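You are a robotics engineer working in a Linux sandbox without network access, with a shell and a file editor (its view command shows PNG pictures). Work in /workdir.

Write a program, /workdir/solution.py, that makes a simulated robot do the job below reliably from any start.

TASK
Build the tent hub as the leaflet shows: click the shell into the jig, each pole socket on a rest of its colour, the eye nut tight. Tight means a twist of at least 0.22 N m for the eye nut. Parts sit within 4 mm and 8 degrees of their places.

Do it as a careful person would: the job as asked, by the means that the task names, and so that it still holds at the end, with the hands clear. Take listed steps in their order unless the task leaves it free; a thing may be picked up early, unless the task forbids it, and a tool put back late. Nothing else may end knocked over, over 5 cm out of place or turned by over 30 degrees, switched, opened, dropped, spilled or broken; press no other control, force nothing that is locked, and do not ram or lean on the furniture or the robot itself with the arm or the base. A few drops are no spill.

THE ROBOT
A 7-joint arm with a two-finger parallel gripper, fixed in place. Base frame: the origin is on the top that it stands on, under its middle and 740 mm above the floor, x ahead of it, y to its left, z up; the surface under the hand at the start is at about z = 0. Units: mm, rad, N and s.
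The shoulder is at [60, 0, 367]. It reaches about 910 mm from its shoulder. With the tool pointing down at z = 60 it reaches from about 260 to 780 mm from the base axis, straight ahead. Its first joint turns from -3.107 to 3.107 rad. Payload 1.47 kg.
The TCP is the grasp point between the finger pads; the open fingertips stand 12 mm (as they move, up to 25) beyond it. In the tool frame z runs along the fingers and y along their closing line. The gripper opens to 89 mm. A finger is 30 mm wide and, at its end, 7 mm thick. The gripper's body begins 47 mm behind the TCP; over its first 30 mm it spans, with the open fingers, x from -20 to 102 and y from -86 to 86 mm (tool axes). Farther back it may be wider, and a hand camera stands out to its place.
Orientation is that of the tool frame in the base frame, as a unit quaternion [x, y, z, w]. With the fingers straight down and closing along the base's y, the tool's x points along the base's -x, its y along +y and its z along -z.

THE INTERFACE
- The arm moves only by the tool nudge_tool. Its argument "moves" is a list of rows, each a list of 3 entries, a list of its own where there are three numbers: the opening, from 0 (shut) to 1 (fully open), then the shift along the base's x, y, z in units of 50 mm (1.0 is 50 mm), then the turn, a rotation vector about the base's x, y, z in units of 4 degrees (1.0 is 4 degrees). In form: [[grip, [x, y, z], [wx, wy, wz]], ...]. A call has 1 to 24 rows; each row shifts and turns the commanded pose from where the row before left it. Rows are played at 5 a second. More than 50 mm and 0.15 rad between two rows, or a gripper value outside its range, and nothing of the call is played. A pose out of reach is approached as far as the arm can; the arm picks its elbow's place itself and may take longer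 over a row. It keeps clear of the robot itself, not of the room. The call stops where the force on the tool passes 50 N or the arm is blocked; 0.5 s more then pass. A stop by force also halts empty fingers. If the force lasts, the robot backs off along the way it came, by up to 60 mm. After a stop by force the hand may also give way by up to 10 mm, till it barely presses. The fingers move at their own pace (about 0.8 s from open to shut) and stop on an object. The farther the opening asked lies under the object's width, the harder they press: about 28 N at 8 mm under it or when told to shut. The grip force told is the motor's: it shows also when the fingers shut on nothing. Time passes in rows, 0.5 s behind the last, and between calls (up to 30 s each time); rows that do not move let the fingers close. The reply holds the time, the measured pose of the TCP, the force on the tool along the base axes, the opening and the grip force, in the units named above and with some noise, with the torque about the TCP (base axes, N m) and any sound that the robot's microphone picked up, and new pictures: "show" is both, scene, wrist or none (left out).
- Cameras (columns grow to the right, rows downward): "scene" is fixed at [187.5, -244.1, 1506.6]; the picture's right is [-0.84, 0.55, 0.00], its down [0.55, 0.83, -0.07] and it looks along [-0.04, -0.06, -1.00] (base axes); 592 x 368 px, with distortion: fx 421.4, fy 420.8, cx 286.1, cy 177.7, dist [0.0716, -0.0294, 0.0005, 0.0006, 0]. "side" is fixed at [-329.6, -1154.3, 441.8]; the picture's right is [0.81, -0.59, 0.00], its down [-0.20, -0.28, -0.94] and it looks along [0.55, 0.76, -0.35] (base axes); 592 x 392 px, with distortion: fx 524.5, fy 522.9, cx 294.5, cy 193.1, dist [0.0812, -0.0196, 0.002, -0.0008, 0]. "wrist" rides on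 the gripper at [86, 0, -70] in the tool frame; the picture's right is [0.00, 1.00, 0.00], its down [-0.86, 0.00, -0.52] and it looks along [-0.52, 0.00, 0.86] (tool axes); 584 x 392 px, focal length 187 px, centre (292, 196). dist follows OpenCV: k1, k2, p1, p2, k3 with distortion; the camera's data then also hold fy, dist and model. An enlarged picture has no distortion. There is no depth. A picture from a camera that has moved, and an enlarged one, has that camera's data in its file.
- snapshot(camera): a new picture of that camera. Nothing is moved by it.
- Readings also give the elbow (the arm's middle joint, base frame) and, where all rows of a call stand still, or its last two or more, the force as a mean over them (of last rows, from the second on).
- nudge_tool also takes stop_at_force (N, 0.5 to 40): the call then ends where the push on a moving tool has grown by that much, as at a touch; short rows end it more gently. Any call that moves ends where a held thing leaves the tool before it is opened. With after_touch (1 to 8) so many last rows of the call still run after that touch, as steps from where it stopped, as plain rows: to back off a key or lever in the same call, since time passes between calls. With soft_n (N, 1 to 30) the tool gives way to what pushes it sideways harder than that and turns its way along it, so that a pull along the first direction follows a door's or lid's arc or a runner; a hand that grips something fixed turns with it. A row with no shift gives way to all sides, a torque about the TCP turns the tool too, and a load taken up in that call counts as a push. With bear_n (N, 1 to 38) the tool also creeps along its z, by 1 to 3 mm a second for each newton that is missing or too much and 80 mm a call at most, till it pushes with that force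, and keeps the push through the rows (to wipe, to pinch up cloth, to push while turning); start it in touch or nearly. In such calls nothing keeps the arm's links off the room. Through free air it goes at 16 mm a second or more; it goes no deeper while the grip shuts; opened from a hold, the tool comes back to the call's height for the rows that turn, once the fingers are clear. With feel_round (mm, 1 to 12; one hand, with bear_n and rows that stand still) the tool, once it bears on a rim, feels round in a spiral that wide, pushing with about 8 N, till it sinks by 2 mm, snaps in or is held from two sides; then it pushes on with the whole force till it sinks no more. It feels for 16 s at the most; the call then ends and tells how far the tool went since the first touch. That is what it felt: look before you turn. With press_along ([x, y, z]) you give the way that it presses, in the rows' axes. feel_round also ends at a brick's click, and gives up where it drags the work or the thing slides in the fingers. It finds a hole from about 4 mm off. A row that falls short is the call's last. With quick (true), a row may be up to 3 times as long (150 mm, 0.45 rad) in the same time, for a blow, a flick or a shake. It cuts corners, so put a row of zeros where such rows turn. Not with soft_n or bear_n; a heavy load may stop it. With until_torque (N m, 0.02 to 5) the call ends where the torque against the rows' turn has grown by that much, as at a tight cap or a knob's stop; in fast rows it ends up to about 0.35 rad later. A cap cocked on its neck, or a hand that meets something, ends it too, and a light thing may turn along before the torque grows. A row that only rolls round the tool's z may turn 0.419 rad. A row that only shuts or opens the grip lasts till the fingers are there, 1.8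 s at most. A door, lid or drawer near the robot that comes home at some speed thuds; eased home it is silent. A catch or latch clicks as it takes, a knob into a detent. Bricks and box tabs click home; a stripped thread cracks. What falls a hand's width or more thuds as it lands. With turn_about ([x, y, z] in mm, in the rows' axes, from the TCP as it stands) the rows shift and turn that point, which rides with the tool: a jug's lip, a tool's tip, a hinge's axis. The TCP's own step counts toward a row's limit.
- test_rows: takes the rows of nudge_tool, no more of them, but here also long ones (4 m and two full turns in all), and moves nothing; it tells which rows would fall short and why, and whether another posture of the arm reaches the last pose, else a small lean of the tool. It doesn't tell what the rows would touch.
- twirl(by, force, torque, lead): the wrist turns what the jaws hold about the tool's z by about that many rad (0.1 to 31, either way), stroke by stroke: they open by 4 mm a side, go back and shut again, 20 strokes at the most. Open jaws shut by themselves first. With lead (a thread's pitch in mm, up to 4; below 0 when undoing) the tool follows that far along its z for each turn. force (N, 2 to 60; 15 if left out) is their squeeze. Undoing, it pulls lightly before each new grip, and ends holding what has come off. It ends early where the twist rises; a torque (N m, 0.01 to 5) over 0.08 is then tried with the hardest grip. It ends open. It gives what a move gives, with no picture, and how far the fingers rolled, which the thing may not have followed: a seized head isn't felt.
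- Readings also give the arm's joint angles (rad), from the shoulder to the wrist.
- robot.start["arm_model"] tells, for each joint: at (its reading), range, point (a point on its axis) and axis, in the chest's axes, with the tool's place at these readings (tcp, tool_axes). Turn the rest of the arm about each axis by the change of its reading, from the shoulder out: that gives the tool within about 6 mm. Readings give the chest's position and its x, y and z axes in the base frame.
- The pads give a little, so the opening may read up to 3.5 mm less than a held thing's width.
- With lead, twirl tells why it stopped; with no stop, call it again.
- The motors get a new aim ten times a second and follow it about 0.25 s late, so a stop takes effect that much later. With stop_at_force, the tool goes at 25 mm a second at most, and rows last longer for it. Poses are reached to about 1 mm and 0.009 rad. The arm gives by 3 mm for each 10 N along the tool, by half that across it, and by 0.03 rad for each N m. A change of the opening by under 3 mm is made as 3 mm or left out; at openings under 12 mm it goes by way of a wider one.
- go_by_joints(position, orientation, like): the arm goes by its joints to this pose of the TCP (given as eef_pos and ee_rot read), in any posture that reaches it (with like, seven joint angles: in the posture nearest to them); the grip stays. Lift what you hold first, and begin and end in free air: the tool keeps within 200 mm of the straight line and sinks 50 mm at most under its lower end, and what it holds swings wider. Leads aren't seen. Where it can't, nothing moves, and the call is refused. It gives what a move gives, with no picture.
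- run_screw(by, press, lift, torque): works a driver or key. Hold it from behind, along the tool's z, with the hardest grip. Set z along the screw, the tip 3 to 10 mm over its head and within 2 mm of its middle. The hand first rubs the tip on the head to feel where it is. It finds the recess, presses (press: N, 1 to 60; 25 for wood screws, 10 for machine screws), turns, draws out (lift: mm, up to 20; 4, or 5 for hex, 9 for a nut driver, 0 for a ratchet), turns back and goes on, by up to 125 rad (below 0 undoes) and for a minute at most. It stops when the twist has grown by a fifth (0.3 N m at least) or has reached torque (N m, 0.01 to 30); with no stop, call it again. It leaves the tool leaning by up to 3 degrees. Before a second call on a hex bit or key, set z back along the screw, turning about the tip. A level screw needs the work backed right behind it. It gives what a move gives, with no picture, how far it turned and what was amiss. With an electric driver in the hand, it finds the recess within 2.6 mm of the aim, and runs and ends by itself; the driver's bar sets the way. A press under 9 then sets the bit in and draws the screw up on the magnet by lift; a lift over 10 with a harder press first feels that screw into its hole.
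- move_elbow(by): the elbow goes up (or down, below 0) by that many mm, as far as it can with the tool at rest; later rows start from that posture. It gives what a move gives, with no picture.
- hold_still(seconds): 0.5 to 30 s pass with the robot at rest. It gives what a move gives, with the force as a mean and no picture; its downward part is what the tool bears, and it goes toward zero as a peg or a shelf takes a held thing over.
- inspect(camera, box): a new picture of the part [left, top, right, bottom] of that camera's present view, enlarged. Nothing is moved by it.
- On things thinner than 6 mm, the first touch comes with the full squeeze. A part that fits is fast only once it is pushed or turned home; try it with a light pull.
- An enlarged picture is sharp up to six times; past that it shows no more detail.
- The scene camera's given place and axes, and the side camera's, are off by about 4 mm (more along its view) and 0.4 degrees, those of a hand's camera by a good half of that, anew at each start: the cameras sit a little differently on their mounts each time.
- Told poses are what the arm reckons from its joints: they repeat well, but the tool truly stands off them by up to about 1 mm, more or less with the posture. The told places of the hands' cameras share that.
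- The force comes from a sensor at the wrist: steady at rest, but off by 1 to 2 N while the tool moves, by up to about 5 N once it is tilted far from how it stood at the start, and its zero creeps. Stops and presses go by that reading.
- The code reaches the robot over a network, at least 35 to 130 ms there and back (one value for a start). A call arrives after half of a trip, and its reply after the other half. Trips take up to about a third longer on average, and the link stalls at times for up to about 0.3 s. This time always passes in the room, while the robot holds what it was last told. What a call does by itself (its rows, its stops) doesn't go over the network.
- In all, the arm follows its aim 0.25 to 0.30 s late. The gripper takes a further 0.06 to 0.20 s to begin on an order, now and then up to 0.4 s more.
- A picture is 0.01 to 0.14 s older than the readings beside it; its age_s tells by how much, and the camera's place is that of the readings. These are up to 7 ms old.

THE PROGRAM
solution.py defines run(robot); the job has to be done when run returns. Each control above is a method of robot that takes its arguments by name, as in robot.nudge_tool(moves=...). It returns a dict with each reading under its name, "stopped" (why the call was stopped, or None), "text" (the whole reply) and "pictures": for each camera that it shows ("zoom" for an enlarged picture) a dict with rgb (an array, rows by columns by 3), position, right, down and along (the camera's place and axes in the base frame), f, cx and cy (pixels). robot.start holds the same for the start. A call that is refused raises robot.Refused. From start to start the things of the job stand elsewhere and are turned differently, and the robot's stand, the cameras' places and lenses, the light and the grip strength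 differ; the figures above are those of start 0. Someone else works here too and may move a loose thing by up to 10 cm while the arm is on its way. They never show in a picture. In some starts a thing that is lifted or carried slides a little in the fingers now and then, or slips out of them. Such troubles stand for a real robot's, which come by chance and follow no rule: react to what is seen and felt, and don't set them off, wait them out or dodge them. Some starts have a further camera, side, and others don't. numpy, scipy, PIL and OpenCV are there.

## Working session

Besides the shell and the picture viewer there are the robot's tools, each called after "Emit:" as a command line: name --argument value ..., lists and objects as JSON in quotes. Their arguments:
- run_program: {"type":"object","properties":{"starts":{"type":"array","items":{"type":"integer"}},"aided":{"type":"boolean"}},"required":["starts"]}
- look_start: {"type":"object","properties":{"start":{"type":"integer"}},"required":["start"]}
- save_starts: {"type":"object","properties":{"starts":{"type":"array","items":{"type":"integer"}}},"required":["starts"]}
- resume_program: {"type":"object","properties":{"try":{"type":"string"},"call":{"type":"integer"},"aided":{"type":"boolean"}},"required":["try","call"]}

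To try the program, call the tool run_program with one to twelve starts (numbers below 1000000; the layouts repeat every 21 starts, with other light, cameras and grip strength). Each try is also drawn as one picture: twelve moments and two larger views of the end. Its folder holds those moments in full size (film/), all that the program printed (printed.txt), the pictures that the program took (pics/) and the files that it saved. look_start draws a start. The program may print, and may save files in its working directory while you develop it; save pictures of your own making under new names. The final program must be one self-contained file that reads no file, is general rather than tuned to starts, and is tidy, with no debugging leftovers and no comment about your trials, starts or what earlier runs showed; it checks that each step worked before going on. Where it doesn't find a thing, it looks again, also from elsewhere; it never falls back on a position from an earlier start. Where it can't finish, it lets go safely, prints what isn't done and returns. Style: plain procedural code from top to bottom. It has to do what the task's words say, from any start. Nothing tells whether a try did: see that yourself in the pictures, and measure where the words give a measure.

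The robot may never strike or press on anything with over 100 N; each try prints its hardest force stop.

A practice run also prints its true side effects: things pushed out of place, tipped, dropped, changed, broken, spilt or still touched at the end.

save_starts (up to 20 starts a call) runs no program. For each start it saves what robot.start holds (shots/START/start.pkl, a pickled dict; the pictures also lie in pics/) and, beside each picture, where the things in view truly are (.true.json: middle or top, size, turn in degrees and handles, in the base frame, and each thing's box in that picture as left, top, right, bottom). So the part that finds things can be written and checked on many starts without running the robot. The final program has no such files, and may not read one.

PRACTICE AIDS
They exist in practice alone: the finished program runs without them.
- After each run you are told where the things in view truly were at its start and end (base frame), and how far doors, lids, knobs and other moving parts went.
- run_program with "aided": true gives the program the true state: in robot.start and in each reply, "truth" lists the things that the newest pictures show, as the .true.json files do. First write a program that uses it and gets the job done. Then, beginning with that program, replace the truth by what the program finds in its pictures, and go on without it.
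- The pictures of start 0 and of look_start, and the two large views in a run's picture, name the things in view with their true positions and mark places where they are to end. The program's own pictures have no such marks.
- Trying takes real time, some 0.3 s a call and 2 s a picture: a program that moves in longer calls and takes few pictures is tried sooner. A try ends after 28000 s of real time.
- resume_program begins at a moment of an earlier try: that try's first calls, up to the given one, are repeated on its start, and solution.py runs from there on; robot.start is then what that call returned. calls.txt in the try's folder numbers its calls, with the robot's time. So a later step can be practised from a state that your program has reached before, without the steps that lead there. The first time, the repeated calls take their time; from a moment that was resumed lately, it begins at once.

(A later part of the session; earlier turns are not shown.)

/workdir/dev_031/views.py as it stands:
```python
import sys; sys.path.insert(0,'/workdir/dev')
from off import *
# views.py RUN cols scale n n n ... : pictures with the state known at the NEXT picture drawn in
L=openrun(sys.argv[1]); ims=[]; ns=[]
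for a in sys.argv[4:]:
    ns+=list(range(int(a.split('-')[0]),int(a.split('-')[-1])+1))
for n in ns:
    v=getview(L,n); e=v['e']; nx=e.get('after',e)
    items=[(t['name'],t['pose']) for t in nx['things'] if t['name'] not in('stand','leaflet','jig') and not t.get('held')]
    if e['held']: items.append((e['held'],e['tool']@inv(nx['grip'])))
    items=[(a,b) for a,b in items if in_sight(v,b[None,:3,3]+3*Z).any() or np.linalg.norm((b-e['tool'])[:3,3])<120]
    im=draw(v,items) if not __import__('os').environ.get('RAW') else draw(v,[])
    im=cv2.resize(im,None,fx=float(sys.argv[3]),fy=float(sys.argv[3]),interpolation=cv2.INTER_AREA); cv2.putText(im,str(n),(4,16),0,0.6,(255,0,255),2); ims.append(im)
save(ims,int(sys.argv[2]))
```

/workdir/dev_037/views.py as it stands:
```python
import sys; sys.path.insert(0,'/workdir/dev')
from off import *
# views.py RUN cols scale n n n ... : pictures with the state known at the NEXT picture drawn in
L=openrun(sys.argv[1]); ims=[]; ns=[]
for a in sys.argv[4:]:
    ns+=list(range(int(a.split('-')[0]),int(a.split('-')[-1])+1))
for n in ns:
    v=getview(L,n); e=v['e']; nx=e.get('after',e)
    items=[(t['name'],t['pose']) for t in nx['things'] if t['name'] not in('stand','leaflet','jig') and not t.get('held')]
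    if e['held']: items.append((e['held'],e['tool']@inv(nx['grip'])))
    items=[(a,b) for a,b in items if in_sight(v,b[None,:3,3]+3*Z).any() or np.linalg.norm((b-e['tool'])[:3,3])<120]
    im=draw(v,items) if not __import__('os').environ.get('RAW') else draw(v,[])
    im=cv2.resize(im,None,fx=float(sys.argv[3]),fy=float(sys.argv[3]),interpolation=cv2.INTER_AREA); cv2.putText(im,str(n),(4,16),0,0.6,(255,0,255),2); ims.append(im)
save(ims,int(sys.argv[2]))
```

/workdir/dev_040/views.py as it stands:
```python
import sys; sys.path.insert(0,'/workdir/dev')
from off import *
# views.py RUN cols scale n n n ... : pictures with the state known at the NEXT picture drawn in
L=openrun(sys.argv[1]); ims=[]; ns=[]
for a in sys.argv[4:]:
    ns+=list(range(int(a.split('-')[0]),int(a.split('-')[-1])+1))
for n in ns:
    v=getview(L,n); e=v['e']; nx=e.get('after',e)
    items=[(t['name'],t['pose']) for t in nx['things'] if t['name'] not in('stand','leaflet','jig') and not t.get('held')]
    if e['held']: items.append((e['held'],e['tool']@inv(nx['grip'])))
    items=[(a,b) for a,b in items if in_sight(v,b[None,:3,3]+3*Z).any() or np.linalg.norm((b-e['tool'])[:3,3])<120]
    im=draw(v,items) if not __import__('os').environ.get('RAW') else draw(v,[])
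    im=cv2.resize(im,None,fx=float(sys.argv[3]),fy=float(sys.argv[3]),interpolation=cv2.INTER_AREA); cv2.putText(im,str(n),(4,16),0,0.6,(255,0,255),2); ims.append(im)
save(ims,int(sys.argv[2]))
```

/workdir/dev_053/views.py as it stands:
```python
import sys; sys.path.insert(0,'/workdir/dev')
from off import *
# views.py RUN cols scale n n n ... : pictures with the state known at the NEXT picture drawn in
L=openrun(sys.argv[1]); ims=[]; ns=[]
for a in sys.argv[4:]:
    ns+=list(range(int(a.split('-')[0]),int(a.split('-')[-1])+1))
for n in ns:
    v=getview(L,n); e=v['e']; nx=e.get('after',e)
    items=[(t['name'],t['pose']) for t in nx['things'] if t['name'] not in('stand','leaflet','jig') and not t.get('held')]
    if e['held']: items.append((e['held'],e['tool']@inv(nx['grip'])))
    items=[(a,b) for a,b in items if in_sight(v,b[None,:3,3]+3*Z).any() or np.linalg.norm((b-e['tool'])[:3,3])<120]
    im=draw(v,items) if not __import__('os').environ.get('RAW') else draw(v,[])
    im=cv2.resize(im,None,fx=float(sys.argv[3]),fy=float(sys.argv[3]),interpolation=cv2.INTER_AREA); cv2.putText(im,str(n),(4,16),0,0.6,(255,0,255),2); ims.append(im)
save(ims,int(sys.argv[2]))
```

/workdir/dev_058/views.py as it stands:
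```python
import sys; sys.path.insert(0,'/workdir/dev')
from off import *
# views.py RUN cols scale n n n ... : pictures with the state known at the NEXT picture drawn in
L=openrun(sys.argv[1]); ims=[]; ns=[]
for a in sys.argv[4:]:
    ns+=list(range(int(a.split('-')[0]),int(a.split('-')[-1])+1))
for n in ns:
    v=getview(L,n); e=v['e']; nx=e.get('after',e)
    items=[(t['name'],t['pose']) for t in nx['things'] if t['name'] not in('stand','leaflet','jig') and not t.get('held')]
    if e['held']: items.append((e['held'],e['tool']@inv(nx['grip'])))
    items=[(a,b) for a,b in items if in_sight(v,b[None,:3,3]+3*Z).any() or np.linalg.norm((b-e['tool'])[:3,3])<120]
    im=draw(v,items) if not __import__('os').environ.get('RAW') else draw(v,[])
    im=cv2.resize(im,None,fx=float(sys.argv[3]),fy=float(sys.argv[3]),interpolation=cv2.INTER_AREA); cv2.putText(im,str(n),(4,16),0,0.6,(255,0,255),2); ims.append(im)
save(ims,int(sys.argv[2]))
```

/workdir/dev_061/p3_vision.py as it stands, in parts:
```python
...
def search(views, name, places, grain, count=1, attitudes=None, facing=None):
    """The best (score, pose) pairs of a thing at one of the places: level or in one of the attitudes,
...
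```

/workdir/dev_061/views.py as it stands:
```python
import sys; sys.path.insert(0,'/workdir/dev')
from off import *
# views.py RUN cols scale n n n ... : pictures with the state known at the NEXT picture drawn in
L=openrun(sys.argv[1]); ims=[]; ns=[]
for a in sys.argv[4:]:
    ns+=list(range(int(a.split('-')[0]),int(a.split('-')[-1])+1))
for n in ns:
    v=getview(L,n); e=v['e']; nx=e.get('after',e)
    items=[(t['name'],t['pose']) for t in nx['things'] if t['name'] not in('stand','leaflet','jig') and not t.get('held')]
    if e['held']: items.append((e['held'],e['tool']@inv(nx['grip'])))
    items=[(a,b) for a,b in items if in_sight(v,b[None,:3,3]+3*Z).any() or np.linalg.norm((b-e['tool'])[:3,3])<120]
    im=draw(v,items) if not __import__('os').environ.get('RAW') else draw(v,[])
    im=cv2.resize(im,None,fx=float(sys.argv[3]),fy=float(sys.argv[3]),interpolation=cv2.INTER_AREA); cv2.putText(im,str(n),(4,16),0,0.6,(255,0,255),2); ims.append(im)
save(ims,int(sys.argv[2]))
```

```bash
cd /workdir; ls runs/068_start176 | head -30; grep -n "stud_offset" -A28 dev/p6_find.py | head -80; grep -E 'set_down|stud_offset|in_place|feel_round|examine_held (shell|washer|cover)' runs/068_start176/trace.txt | cut -c1-200 | head -40; tail -30 runs/068_start176/trace.txt | cut -c1-200
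```

```text
calls.txt
cameras.pkl
cp110.pkl
cp129.pkl
cp148.pkl
cp166.pkl
cp182.pkl
cp206.pkl
cp226.pkl
cp249.pkl
cp267.pkl
cp344.pkl
cp40.pkl
cp416.pkl
cp71.pkl
cp92.pkl
film
film.png
log.pkl
pics
printed.txt
solution.py
trace.txt
360:def stud_offset(robot):
361-    """How far off its reckoned place the stud is in the arm's present posture, as the cover round it shows."""
362-    cover = things_named('cover')[0]
363-    view = look_at_seat(robot, cover, cover['pose'])
364-    view['screens'].append((MODELS[state['held']['name']]['shape'], state['tool'] @ inv(state['grip'])))
365-    pose, good = fit([view], 'cover', cover['pose'], *SEATED)
366-    return (good > 0.4 and alike(pose, cover['pose'])) * (pose - cover['pose'])[:3, 3] * [1, 1, 0]
367-
368-
369-def examine_held(robot):
370-    """Measure how the held part sits in the fingers. Tells whether it was seen there."""
371-    name, pose = state['held']['name'], inv(state['grip'])
372-    view = look(robot, put(state['tool'] @ pose, corners_of(name)), 10)
373-    stretch = np.diag([1, GRIPS[name][0] / state['width'] if name == 'buffer ring' else 1, 1, 1])
374-    view.update({'pose': stretch @ state['mount'] @ state['fix']['wrist'], 'edges only': True,
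375-                 'screens': [(hand_shape(state['width'])[1:], stretch)]})
376-    sunk = [fit([view], name, moved(pose, -slide * state['tool'][2, :3]), [0.2] * 3 + [0.005] * 3, (1.5, 1, 0.7, 0.5))
377-            for slide in np.arange(0, 13, 1.5)]
378-    snug, good = max(sunk, key=lambda result: result[1] + 0.04 * (result is sunk[0]))
379-    shifts, pad = grid(15, 1.5)[:, [0, 2, 1]], (fingertip(state['width']) - 5) * Z
380-    starts = []
381-    for pitch in np.arange(-30, 31, 6) * DEG:
382-        turned = frame(pad, pitch * Y) @ frame(-pad) @ pose
383-        scores = agreement(view, name, turned, shifts, 1.5) - 0.008 * np.linalg.norm(shifts, axis=1)
384-        starts.append((scores.max(), moved(turned, shifts[scores.argmax()])))
385-    starts = [snug] + [start for _, start in sorted(starts, key=lambda start: -start[0])[:3]]
386-    slid, better = max((fit([view], name, start, [1, 0.5, 1, 0.02, 0.05, 0.05], (2.5, 1.5, 1, 0.7, 0.5))
387-                        for start in starts),
388-                       key=lambda result: result[1] - 0.012 * np.linalg.norm(gap(pose, result[0])[0]))
  > examine_held shell True [ 1.  -0.  58.5] change [0.  0.1 0.1] turn [ 0. -0.  0.] q [0.37 0.54 0.39 0.37] (1.4s)
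  > set_down left 2.0 part [ 524.5 -112.8    6.2] tilt 0.2 yaw 74.6 target [ 524.3 -112.3    4.2] tilt 0.0 yaw 74.8 (0.0s)
  > set_down left -2.7 part [ 524.9 -113.    24. ] tilt 0.2 yaw 14.7 target [ 524.5 -113.    26.7] tilt 0.0 yaw 14.8 (0.0s)
  > in_place buffer ring True q 0.76 off [ 0.   0.9 -0. ] turn [0.2 0.3 0. ] (0.2s)
  > in_place buffer ring True q 0.74 off [-0.1  0.8 -0. ] turn [0.1 0.4 0. ] (0.2s)
  > set_down left 1.3 part [ 506.9 -180.    27.3] tilt 88.7 yaw -105.3 target [ 506.4 -179.6   26. ] tilt 88.5 yaw -105.2 (0.0s)
  > in_place red socket True q 0.53 off [ 0.7  0.2 -0.1] turn [-0.4  0.1 -0.1] (0.1s)
  > set_down left 0.9 part [ 458.2 -130.9   26.9] tilt 88.5 yaw -165.1 target [ 457.7 -130.6   26. ] tilt 88.5 yaw -165.2 (0.0s)
  > in_place red socket True q 0.56 off [ 0.7 -0.  -0. ] turn [-0.1  0.6 -0.3] (0.1s)
  > set_down left 1.4 part [476.3 -64.1  27.4] tilt 88.7 yaw 134.6 target [475.8 -64.   26. ] tilt 88.5 yaw 134.8 (0.0s)
  > in_place blue socket True q 0.47 off [-0.6  0.4  0. ] turn [ 0.3  0.3 -0.4] (0.1s)
  > set_down left 0.8 part [ 573.  -162.4   26.8] tilt 88.4 yaw -45.1 target [ 573.1 -161.9   26. ] tilt 88.5 yaw -45.2 (0.0s)
  > in_place blue socket True q 0.56 off [-0.1 -0.5 -0. ] turn [-0.3 -0.3 -0.2] (0.1s)
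  > set_down left 1.3 part [542.3 -46.4  27.3] tilt 88.6 yaw 74.8 target [542.5 -46.4  26. ] tilt 88.5 yaw 74.8 (0.0s)
  > in_place blue socket True q 0.45 off [-0.1  0.3  0.1] turn [ 0.5 -0.1 -0.3] (0.1s)
  > set_down left 1.1 part [591.4 -95.2  27.1] tilt 88.7 yaw 14.8 target [591.2 -95.4  26. ] tilt 88.5 yaw 14.8 (0.0s)
  > in_place blue socket True q 0.56 off [ 0.7 -0.5 -0. ] turn [ 0.1 -0.4 -0.2] (0.1s)
  > in_place red socket True q 0.49 off [0.1 0.1 0. ] turn [-0.1  0.5 -0.1] (0.1s)
  > in_place red socket True q 0.50 off [0.2 0.2 0. ] turn [-0.3  0.1 -0.4] (0.1s)
  > in_place blue socket True q 0.52 off [-0.6  1.2  0. ] turn [ 0.3  0.3 -0.3] (0.1s)
  > in_place blue socket True q 0.51 off [0.1 0.3 0. ] turn [ 0.  -0.2  0.1] (0.1s)
  > in_place blue socket True q 0.50 off [-0.   0.6  0. ] turn [ 0.3 -0.1  0.1] (0.1s)
  > in_place blue socket True q 0.49 off [-0.2 -0.5  0. ] turn [-0.1 -0.1 -0.3] (0.1s)
  > examine_held cover True [-20.8   0.1  28.1] change [0.2 0.1 0.1] turn [-0.  0. -0.] q [0.31 0.59 0.56 0.42] (0.2s)
  > set_down left -0.0 part [ 524.2 -112.8   36.2] tilt 0.2 yaw -0.3 target [ 524.5 -113.    36.2] tilt 0.0 yaw -0.2 (0.0s)
  > in_place cover True q 0.59 off [-0.4  0.8 -0.1] turn [-0.  -0.2 -0. ] (0.4s)
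  > in_place cover True q 0.63 off [ 0.   0.4 -0. ] turn [-0.1  0.2  0. ] (0.5s)
  > examine_held washer True [-0.4  0.1 26.4] change [-0.1  0.1 -0.1] turn [ 0. -0. -0.] q [0.25 0.71 0.7  0.71] (0.2s)
  > stud_offset [0.6 0.4 0. ] q 0.63 (0.1s)
  > set_down left -0.0 part [ 525.3 -112.2   53.6] tilt 0.3 yaw 29.5 target [ 525.  -112.6   53.7] tilt 0.0 yaw 29.8 (0.0s)
  > in_place washer True q 0.62 off [ 0.7  0.9 -0. ] turn [ 0. -0. -0.] (0.3s)
  > in_place washer True q 0.66 off [ 0.8  0.5 -0. ] turn [-0.  0. -0.] (0.3s)
  > set_down left 0.3 part [ 452.9 -423.2    2.8] tilt 12.0 yaw -79.9 target [ 453.1 -422.9    2.5] tilt 12.0 yaw -80.0 (0.0s)
  > stud_offset [0.6 0.7 0. ] q 0.58 (0.1s)
  > set_down left 14.0 part [ 524.4 -112.    75.4] tilt 0.1 yaw 134.8 target [ 525.  -112.2   61.4] tilt 0.0 yaw 134.8 (0.0s)
  > stud_offset [0.6 0.7 0. ] q 0.59 (0.1s)
  > set_down left 10.1 part [ 524.8 -112.3   71.5] tilt 0.2 yaw 134.7 target [ 525.  -112.3   61.4] tilt 0.0 yaw 134.8 (0.0s)
  > stud_offset [0.5 0.5 0. ] q 0.58 (0.1s)
  > set_down left 10.3 part [ 525.1 -112.2   71.7] tilt 0.1 yaw 134.9 target [ 525.  -112.5   61.4] tilt 0.0 yaw 134.8 (0.0s)
  > set_down left 2.2 part [ 453.4 -422.9    2.2] tilt 0.2 yaw -139.9 target [ 453.1 -422.9    0. ] tilt 0.0 yaw -140.0 (0.0s)
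542 nudge 2  t1064 [ 522.5 -112.   106.9] F [-0.5, 0.4, -0.3] T 0.01 w 12.8 0.0   
543 nudge 1  t1066 [ 522.6 -112.1  107. ] F [-0.4, 0.4, -0.1] T 0.01 w 51.6 0.0   mean force: [-0.53, 0.36, -0.24]
544 nudge 24  t1071 [ 522.7 -111.4  109.8] F [0.0, 0.7, 0.0] T 0.01 w 51.6 0.0   
545 nudge 1  t1072 [ 522.7 -112.2  109.8] F [-0.5, 0.4, -0.5] T 0.0 w 51.6 0.0   
546 nudge 1  t1074 [ 522.6 -112.2  109.8] F [-0.5, 0.5, -0.5] T 0.01 w 12.8 0.0   mean force: [-0.67, 0.45, -0.34]
547 nudge 11 {'until_torque': 0.1} t1076 [ 522.7 -112.5  108.9] F [-0.5, -2.0, -0.2] T 0.04 w 13.3 1.0   
548 nudge 11 {'until_torque': 0.1} t1079 [ 522.8 -112.3  108.8] F [-0.9, 0.8, -0.3] T 0.04 w 13.3 1.3   
549 nudge 11 {'until_torque': 0.1} t1082 [ 522.8 -111.9  108. ] F [-1.0, 1.1, 0.2] T 0.04 w 13.3 0.5   
550 nudge 11 {'until_torque': 0.1} t1086 [ 522.4 -112.1  107.6] F [-0.7, 0.7, -0.5] T 0.0 w 13.3 0.0  stopped in row 11: the torque grew by the amount asked; the  
551 nudge 2  t1087 [ 523.6 -112.3  108.2] F [-0.6, 0.2, -0.6] T 0.01 w 13.3 0.2   
552 nudge 1  t1088 [ 523.4 -112.2  108.1] F [-1.4, 0.4, -0.3] T -0.03 w 8.1 28.0   mean force: [-1.17, 0.48, -0.35]
553 nudge 1  t1089 [ 523.4 -112.2  108.1] F [-1.0, 0.3, -0.5] T 0.13 w 8.1 28.3   
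554 nudge 1  t1090 [ 523.3 -112.2  108.1] F [1.2, -0.1, 1.3] T 0.13 w 8.1 27.9   
555 nudge 1  t1091 [ 523.4 -112.2  108.1] F [-0.2, 0.3, 2.8] T 0.17 w 8.1 27.7   
556 nudge 1  t1092 [ 523.4 -112.2  108.1] F [0.2, 0.1, 0.3] T 0.14 w 8.1 28.2   
557 nudge 1  t1092 [ 523.4 -112.2  108.1] F [-1.0, 0.6, 2.2] T 0.18 w 8.1 28.0   
558 nudge 1  t1093 [ 523.4 -112.2  108.1] F [2.2, -0.2, -0.3] T 0.18 w 8.1 27.6   
559 nudge 1  t1094 [ 523.4 -112.2  108.1] F [-0.8, 0.7, 2.5] T 0.19 w 8.1 28.5   
560 nudge 1  t1095 [ 523.4 -112.2  108.1] F [-1.2, 1.0, 2.3] T 0.22 w 8.1 27.9   
561 nudge 1  t1096 [ 523.4 -112.2  108.1] F [1.1, -1.4, 1.0] T 0.23 w 8.1 27.7   
562 nudge 1  t1097 [ 523.4 -112.2  108.1] F [-0.7, -0.2, 3.0] T 0.26 w 8.1 27.8   
563 nudge 1  t1098 [ 523.4 -112.2  108.1] F [-0.2, -0.3, 0.0] T 0.27 w 8.1 27.5   
564 nudge 1  t1098 [ 523.4 -112.2  108.1] F [1.8, -0.5, 1.8] T 0.33 w 8.1 27.9   
565 nudge 1  t1099 [ 523.4 -112.2  108.1] F [0.5, -0.3, 0.3] T 0.33 w 8.1 28.3   
566 nudge 1  t1100 [ 523.5 -112.2  108.1] F [-1.0, 0.5, 2.3] T 0.4 w 8.1 27.9   
567 nudge 1  t1102 [ 522.9 -111.6  107.2] F [-0.8, 0.5, -0.1] T 0.01 w 52.5 0.0   mean force: [-0.8, 0.41, 0.28]
  > tighten end [ 523.4 -111.8   62.6] (0.5s)
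568 nudge 5  t1103 [ 522.8 -112.   165.3] F [-0.6, 0.2, -0.1] T 0.0 w 52.5 0.0   
569 nudge 1  t1104 [ 522.7 -112.3  165.1] F [-0.8, 0.1, -0.3] T 0.0 w 88.7 0.1   mean force: [-0.65, 0.2, -0.26]
570 nudge 2  t1105 [ 523.  -112.   220.3] F [-0.6, 0.5, -0.2] T 0.0 w 88.7 0.0   
```

```bash
cd /workdir; python3 dev/views.py 068_start176 3 0.9 70-75
```

```text
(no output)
```

View /workdir/pics/a.png

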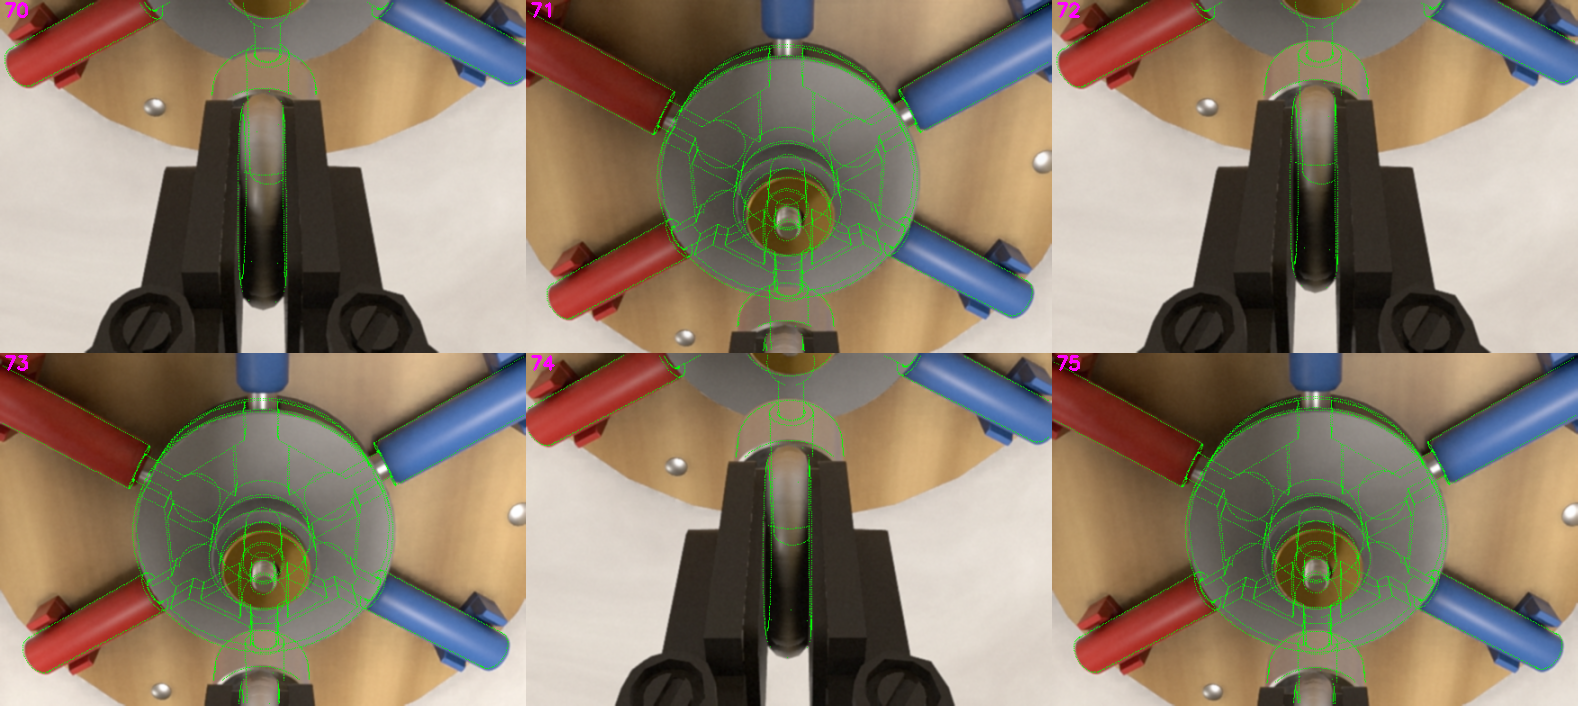

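```bash
cd /workdir; cat dev/truth.py | head -30; ls runs/068_start176/pics | tail -12; tail -5 runs/068_start176/calls.txt; ls shots | tr '\n' ' '
```

```text
import json,glob,numpy as np
JIG={0:(239.3,-350.7,30.15),1:(488,-80,15),2:(453,-41,15),3:(416,-5,15),4:(469,-241,15),5:(239,-170,45),6:(488,-148,15),7:(239,-249,30),8:(523,-112,15),9:(523,-112,15),10:(523,-112,15),16:(523,-112,15),17:(523,-112,15),11:(452,-43,15),14:(452,-43,15),12:(451,-111,15),13:(451,288,0),15:(286,-251,30),18:(300,290,0),19:(384,-41,15)}
def things(layout):
    out=[]
    for s in (layout,layout+21,layout+42):
        for f in glob.glob(f'/workdir/shots/{s}/pics/*.true.json'):
            for t in json.load(open(f))['things']:
                if not any(o['name']==t['name'] and np.linalg.norm(np.subtract(o['centre'],t['centre']))<6 for o in out): out.append(t)
    return out
438_zoom.json
438_zoom.png
439_zoom.json
439_zoom.png
456_zoom.json
456_zoom.png
465_zoom.json
465_zoom.png
472_zoom.json
472_zoom.png
473_zoom.json
473_zoom.png
566 1100.0 s nudge_tool
567 1101.5 s nudge_tool
568 1103.1 s nudge_tool
569 1104.4 s nudge_tool
570 1105.4 s nudge_tool
0 1 10 11 12 13 14 15 16 17 18 19 2 21 22 23 24 25 26 27 28 29 3 30 31 32 33 34 35 36 37 38 39 4 40 42 43 44 45 46 47 48 49 5 50 51 52 53 54 55 56 57 58 59 6 60 61 7 8 9 
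```

```bash
cd /workdir; cat > dev/t_catch.py <<'EOF'
import re,glob,numpy as np,sys
for d in sorted(glob.glob('runs/06[0-9]_*')+glob.glob('runs/058_*')+glob.glob('runs/07*')):
    try: L=open(d+'/trace.txt').read().splitlines()
    except: continue
    i=0;on=False
    for i,l in enumerate(L):
        if 'pick eye nut seat True' in l: on=True
        if on and 'set_down left' in l and 'target' in l and re.search(r'target \[[^\]]* 61\.\d\]',l):
            left=float(re.search(r'left ([-0-9.]+)',l)[1])
            W=[];j=i+1
            def P(s):
                m=re.search(r't\d+ \[([^\]]*)\] F \[([^\]]*)\]',s); return np.array(m[1].split(),float),np.array(m[2].split(','),float)
            p0=P(L[i-1])[0]
            j+=1
            while j<len(L) and "'until_torque': 0.15" in L[j]: W.append(P(L[j]));j+=1
            if not W: print(d[5:],left,'no wind'); continue
            caught=any(' w 5' in s for s in L[j:j+13])
            ps=np.array([w[0] for w in W]);fs=np.array([w[1] for w in W])
            # final axis
            fin=[P(s)[0] for s in L[j:] if "'until_torque': 0.1}" in s]
            fin=np.mean(fin,0) if fin else p0*np.nan
            if not caught or left>9.3 or '-a' in sys.argv: print(d[5:],'left',left,'caught' if caught else 'MISS  ','n',len(W),'dz %.1f'%(ps[-1,2]-p0[2]),'F',fs.mean(0).round(1),'off0',(p0-fin)[:2].round(1),'offm',(ps.mean(0)-fin)[:2].round(1))
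EOF
python3 dev/t_catch.py; python3 dev/t_catch.py -a | grep -c caught;  python3 dev/t_catch.py -a | grep -E '^06[68]'
```

```text
061_start133 left 9.5 caught n 6 dz -2.0 F [0.3 0.3 0.6] off0 [-0.2 -1. ] offm [-0.1 -0.1]
063_start145 left 10.2 caught n 6 dz -1.1 F [-0.4 -1.2  1.8] off0 [0.4 0.9] offm [1.2 0. ]
065_start142 left 9.6 caught n 6 dz -2.6 F [-1.3  0.1  0.3] off0 [ 2.6 -0.8] offm [ 1.4 -0.6]
066_start161 left 10.4 MISS   n 6 dz -0.1 F [-0.2 -0.2  2.4] off0 [0.1 0.1] offm [ 0.1 -0. ]
066_start161 left 10.5 caught n 7 dz -1.3 F [ 0.2 -0.4  1.5] off0 [0.1 0.2] offm [0.4 0.1]
066_start163 left 9.8 caught n 6 dz -2.7 F [-1.4  0.4  0.2] off0 [ 1.8 -0. ] offm [ 0.9 -0. ]
067_start161 9.3 no wind
067_start161 left 10.4 caught n 6 dz -1.3 F [-0.2  0.2  1.5] off0 [ 0.1 -0.7] offm [ 0.2 -0.3]
068_start175 left 9.7 caught n 6 dz -1.1 F [-0.1 -0.7  1.5] off0 [0.  1.2] offm [ 0.3 -0.4]
068_start176 left 14.0 MISS   n 6 dz -1.1 F [-1.1 -0.   2.1] off0 [0.7 0.1] offm [ 0.6 -0.2]
068_start176 left 10.1 MISS   n 6 dz 0.1 F [-0.8  0.4  2. ] off0 [ 1.  -0.3] offm [ 0.6 -0.4]
068_start176 left 10.3 MISS   n 6 dz -0.1 F [-0.5  0.8  2.3] off0 [ 1.4 -0.3] offm [ 0.4 -0.4]
068_start176 left 10.5 MISS   n 6 dz -0.9 F [-1.1  0.   1.9] off0 [ 0.9 -0.2] offm [ 1.1 -0.7]
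068_start176 left 9.5 MISS   n 6 dz 0.1 F [-0.8  0.4  2.5] off0 [ 0.9 -0.4] offm [ 1.1 -0.5]
068_start176 left 11.6 MISS   n 6 dz -0.1 F [-1.1  0.9  2.3] off0 [ 0.7 -0.3] offm [ 0.5 -0.4]
068_start176 left 11.1 caught n 6 dz -2.0 F [ 0.2 -1.   1. ] off0 [-0.   0.6] offm [ 1.2 -0.4]
73
066_start154 left 7.7 caught n 6 dz -0.9 F [-0.1  0.5  1.6] off0 [-0.4 -0.7] offm [-0.5  0.2]
066_start155 left 7.8 caught n 6 dz -1.0 F [ 0.1 -0.4  1.2] off0 [-0.6  0.5] offm [-0.6  0.5]
066_start156 left 7.9 caught n 6 dz -1.3 F [-0.5  0.4  1.6] off0 [ 0.7 -0.6] offm [ 0.1 -0.2]
066_start157 left 7.6 caught n 6 dz -0.7 F [ 0.4 -0.3  1.6] off0 [-0.2  0.4] offm [0.1 0.1]
066_start158 left 7.9 caught n 6 dz -0.9 F [-0.2 -0.2  2.2] off0 [0.3 0.5] offm [0.5 0.2]
066_start159 left 8.0 caught n 7 dz -1.0 F [-0.2 -0.2  1.3] off0 [-0.2  0.5] offm [0.2 0.1]
066_start160 left 8.0 caught n 6 dz -0.8 F [ 0.2 -0.9  1.9] off0 [-1.2  0.1] offm [-0.   0.2]
066_start161 left 10.4 MISS   n 6 dz -0.1 F [-0.2 -0.2  2.4] off0 [0.1 0.1] offm [ 0.1 -0. ]
066_start161 left 10.5 caught n 7 dz -1.3 F [ 0.2 -0.4  1.5] off0 [0.1 0.2] offm [0.4 0.1]
066_start162 left 9.0 caught n 7 dz -2.0 F [-0.3  0.5  1.4] off0 [-0.1 -0.7] offm [-0.2 -0.2]
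066_start163 left 9.8 caught n 6 dz -2.7 F [-1.4  0.4  0.2] off0 [ 1.8 -0. ] offm [ 0.9 -0. ]
066_start164 left 7.9 caught n 6 dz -1.1 F [-0.3  0.3  1.7] off0 [-0.8  0.5] offm [-0.2  0.2]
066_start165 left 7.9 caught n 6 dz -0.7 F [-0.7  0.   1.6] off0 [-0.1  0.1] offm [0.1 0.1]
068_start166 left 8.0 caught n 6 dz -0.9 F [-0.5  0.   1.2] off0 [-0.1 -0.1] offm [-0.2 -0.1]
068_start167 left 7.9 caught n 6 dz -1.0 F [ 0.4 -0.1  1.6] off0 [-1.   0.1] offm [-0.1 -0.1]
068_start168 left 7.7 caught n 7 dz -0.6 F [ 0.1 -0.4  1.6] off0 [-0.1  1.2] offm [0.1 0.2]
068_start169 left 8.2 caught n 6 dz -0.5 F [-0.8 -0.3  2.2] off0 [0.1 0.4] offm [-0.1  0.3]
068_start170 left 8.0 caught n 6 dz -0.9 F [0.3 0.2 2. ] off0 [ 0.2 -0.1] offm [-0.3  0. ]
068_start171 left 7.7 caught n 7 dz -1.0 F [ 0.3 -0.8  1.8] off0 [-1.  -0.1] offm [-0.4 -0.3]
068_start172 left 8.7 caught n 6 dz -0.9 F [-0.2 -0.2  1.7] off0 [-0.1  0.3] offm [ 0.2 -0.2]
068_start173 left 7.6 caught n 6 dz -0.9 F [-0.2 -0.3  1.3] off0 [-0. -1.] offm [-0.1 -0.8]
068_start174 left 7.8 caught n 6 dz -1.0 F [0.7 0.1 1.2] off0 [0.3 0. ] offm [0.2 0.2]
068_start175 left 9.7 caught n 6 dz -1.1 F [-0.1 -0.7  1.5] off0 [0.  1.2] offm [ 0.3 -0.4]
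068_start176 left 14.0 MISS   n 6 dz -1.1 F [-1.1 -0.   2.1] off0 [0.7 0.1] offm [ 0.6 -0.2]
068_start176 left 10.1 MISS   n 6 dz 0.1 F [-0.8  0.4  2. ] off0 [ 1.  -0.3] offm [ 0.6 -0.4]
068_start176 left 10.3 MISS   n 6 dz -0.1 F [-0.5  0.8  2.3] off0 [ 1.4 -0.3] offm [ 0.4 -0.4]
068_start176 left 10.5 MISS   n 6 dz -0.9 F [-1.1  0.   1.9] off0 [ 0.9 -0.2] offm [ 1.1 -0.7]
068_start176 left 9.5 MISS   n 6 dz 0.1 F [-0.8  0.4  2.5] off0 [ 0.9 -0.4] offm [ 1.1 -0.5]
068_start176 left 11.6 MISS   n 6 dz -0.1 F [-1.1  0.9  2.3] off0 [ 0.7 -0.3] offm [ 0.5 -0.4]
068_start176 left 11.1 caught n 6 dz -2.0 F [ 0.2 -1.   1. ] off0 [-0.   0.6] offm [ 1.2 -0.4]
068_start177 left 8.1 caught n 6 dz -1.1 F [-0.3  0.3  2. ] off0 [ 0.1 -0.1] offm [-0.4  0.1]
```

```bash
cd /workdir; sed -n 369,400p dev/p6_find.py; cat dev/t_held2.py | head -50; cat dev/off.py; grep -n "examine_held" -B2 -A14 dev/hooks.py | head -60
```

```text
def examine_held(robot):
    """Measure how the held part sits in the fingers. Tells whether it was seen there."""
    name, pose = state['held']['name'], inv(state['grip'])
    view = look(robot, put(state['tool'] @ pose, corners_of(name)), 10)
    stretch = np.diag([1, GRIPS[name][0] / state['width'] if name == 'buffer ring' else 1, 1, 1])
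    view.update({'pose': stretch @ state['mount'] @ state['fix']['wrist'], 'edges only': True,
                 'screens': [(hand_shape(state['width'])[1:], stretch)]})
    sunk = [fit([view], name, moved(pose, -slide * state['tool'][2, :3]), [0.2] * 3 + [0.005] * 3, (1.5, 1, 0.7, 0.5))
            for slide in np.arange(0, 13, 1.5)]
    snug, good = max(sunk, key=lambda result: result[1] + 0.04 * (result is sunk[0]))
    shifts, pad = grid(15, 1.5)[:, [0, 2, 1]], (fingertip(state['width']) - 5) * Z
    starts = []
    for pitch in np.arange(-30, 31, 6) * DEG:
        turned = frame(pad, pitch * Y) @ frame(-pad) @ pose
        scores = agreement(view, name, turned, shifts, 1.5) - 0.008 * np.linalg.norm(shifts, axis=1)
        starts.append((scores.max(), moved(turned, shifts[scores.argmax()])))
    starts = [snug] + [start for _, start in sorted(starts, key=lambda start: -start[0])[:3]]
    slid, better = max((fit([view], name, start, [1, 0.5, 1, 0.02, 0.05, 0.05], (2.5, 1.5, 1, 0.7, 0.5))
                        for start in starts),
                       key=lambda result: result[1] - 0.012 * np.linalg.norm(gap(pose, result[0])[0]))
    if max(good, better) > 0.25:
        state['grip'] = inv(slid if better > good + 0.1 else snug)
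    return max(good, better) > 0.25
import sys; sys.path.insert(0,'/workdir/dev')
import off
from off import *
from multiprocessing import Pool
def one(run):

    out=[]; L=openrun(run); state.update(L['state']); n=0
    for i,e in enumerate(L['log']):
        if not e['held'] or 'after' not in e: continue
        v=getview(L,i); off.look=lambda *a: v; n+=1
        state.update(held=dict(name=e['held']),grip=e['grip'],tool=e['tool'],width=e['width'])
        examine_held(None)
        new,old,was=inv(state['grip']),inv(e['after']['grip']),inv(e['grip'])
        d,t=gap(old,new)
        if np.linalg.norm(d)>0.4 or np.linalg.norm(t)>1*DEG:
            out.append('%s p%d %s old %s %s new %s %s'%(run,i,e['held'],gap(was,old)[0].round(1),(gap(was,old)[1]/DEG).round(1),gap(was,new)[0].round(1),(gap(was,new)[1]/DEG).round(1)))
    return n,out
runs=[d.split('/')[-2] for p in ('037','038','039','040') for d in sorted(glob.glob(f'/workdir/runs/{p}*/log.pkl'))]
with Pool(2) as p:
    R=p.map(one,runs)
print(sum(r[0] for r in R)); print('\n'.join(l for r in R for l in r[1]))
import sys,time,pickle,json,glob; sys.path.insert(0,'/workdir/dev')
from util import load,loadf,save
from truth import things as true_things, JIG
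for f in ('p1_geom','p2_shapes','p3_vision','p4_plan','p5_move','p6_find','tr'): exec(compile(open(f'/workdir/dev/{f}.py').read(),f,'exec'))
np.set_printoptions(precision=2, suppress=True, linewidth=200)
def draw(v,items,gamma=0.8,im=None):
    im=(255*(v['rgb']/255.)**gamma).astype(np.uint8) if im is None else im
    for name,pose in items:
        P,uv,_=edges_of(v,name,pose,2*pixel_size(v,middle_of(name,pose))); uv=uv[in_sight(v,P)].round().astype(int)
        im[uv[:,1],uv[:,0]]=(0,255,0)
    return im
def openrun(run):
    d=sorted(glob.glob(f'/workdir/runs/{run}*'))[0]
    L=pickle.load(open(glob.glob(d+'/**/log.pkl',recursive=True)[0],'rb'))
    L['files']=sorted(glob.glob(d+'/pics/*zoom*.png'))[-len(L['log']):]; L['start']=int(d.split('start')[-1].split('_')[0]); return L
def getview(L,n,final=True):
    e=L['log'][n]; p=loadf(L['files'][n]); fix=L['state']['fix'][e['camera']] if final else e['fix']
    v=view_of(p,axes_of(p)@fix,[(MODELS[t['name']]['shape'],t['pose']) for t in e['things'] if t['name'] in('stand','leaflet')]+[(hand_shape(e['width'])[1:],e['tool'])])
    v['e']=e; return v
54-    globals()[name] = g
55-_wrap('refit', None, lambda r, b, view, thing, reach: '%s q %.2f %s moved %s' % (thing['name'], r[1], _p(r[0]), (r[0] - thing['pose'])[:3, 3].round(1)))
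56:_wrap('examine_held', lambda robot: inv(state['grip']), lambda r, b, robot: '%s %s %s change %s turn %s q %s' % (state['held']['name'], r, inv(state['grip'])[:3, 3].round(1), gap(b, inv(state['grip']))[0].round(1), (gap(b, inv(state['grip']))[1] / DEG).round(1), np.round([_qs[-11], max(_qs[-11:-2]), *_qs[-2:]], 2)))
57-def _slide(b):
58-    name = state['held']['name']; out = ''
59-    for t in _truth.get('last') or []:
60-        mid = middle_of(name, state['tool'] @ b) if name != 'eye nut' else put(state['tool'] @ b, 25.7 * Z)
61-        if _NAMES.get(t['name'], t['name']) == name and np.linalg.norm(np.array(t['centre']) - mid) < 45:
62-            d = np.array(t['centre']) - mid
63-            out += ' TRUE d %s tool %s tilt %s tooltilt %.0f' % (d.round(1), (d @ state['tool'][:3, :3]).round(1), t.get('tilt'), np.arccos(-state['tool'][2, 2]) / DEG)
64-    return out
65:_wrap('examine_held', lambda robot: inv(state['grip']), lambda r, b, robot: _slide(b) or None)
66-_wrap('stud_offset', None, lambda r, b, robot: '%s q %.2f' % (r.round(1), _lastfit[1]))
67-_wrap('tighten', None, lambda r, b, robot, axis: 'end %s' % r.round(1))
68-_wrap('plan_pick', None, lambda r, b, thing, errand: '%s %s cost %.1f %s op %s' % (thing['name'], errand, r[0], r[1] is not None and _p(r[1]), r[3]))
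69-_wrap('route', None, lambda r, b, *a: 'NONE' if r is None else None)
70-_wrap('survey', None, lambda r, b, *a: 'missing %s' % missing())
71-_wrap('locate', None, lambda r, b, views, name, c, reach: '%s mark %.2f %s' % (name, r[0], r[2] is not None and _p(r[2])))
72-_wrap('learn_room', None, lambda r, b, robot: 'jig %s fix %s %s' % (_p(jig_pose()), state['fix']['wrist'][:3, 3].round(1), state['rests']))
73-_wrap('in_place', None, lambda r, b, robot, thing, seat: '%s %s q %.2f off %s turn %s' % (thing['name'], r, _lastfit[1], gap(seat, _lastfit[0])[0].round(1), (gap(seat, _lastfit[0])[1] / DEG).round(1)))
74-_wrap('set_down', None, lambda r, b, robot, target, entry: 'left %.1f part %s target %s' % (height_over(target), _p(state['tool'] @ inv(state['grip'])), _p(target)))
75-_wrap('adopt', lambda s, l: list(state['things']), lambda r, b, s, l: ' | '.join('%s %s' % (t['name'], _p(t['pose'])) for t in state['things'] if not any(t is o for o in b)) + ' best left: %s' % [(round(m, 2), n, p[:3, 3].round()) for m, n, p in sorted(s, key=lambda x: -x[0]) if n in missing() and not overlaps(n, p)][:2])
76-_wrap('handle', lambda robot, thing, errand: CHECKPOINT(robot, 'handle ' + thing['name']), lambda *a: None)
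77-_wrap('pick', None, lambda r, b, robot, thing, errand: '%s %s %s' % (thing['name'], errand, r))
78-_wrap('plan_push', None, lambda r, b, thing: '%s %s' % (thing['name'], r and (_p(r[0]), r[2][:3, 3].round(), r[3][:3, 3].round())))
79-_lastfit = [None, 0]; _qs = []
```

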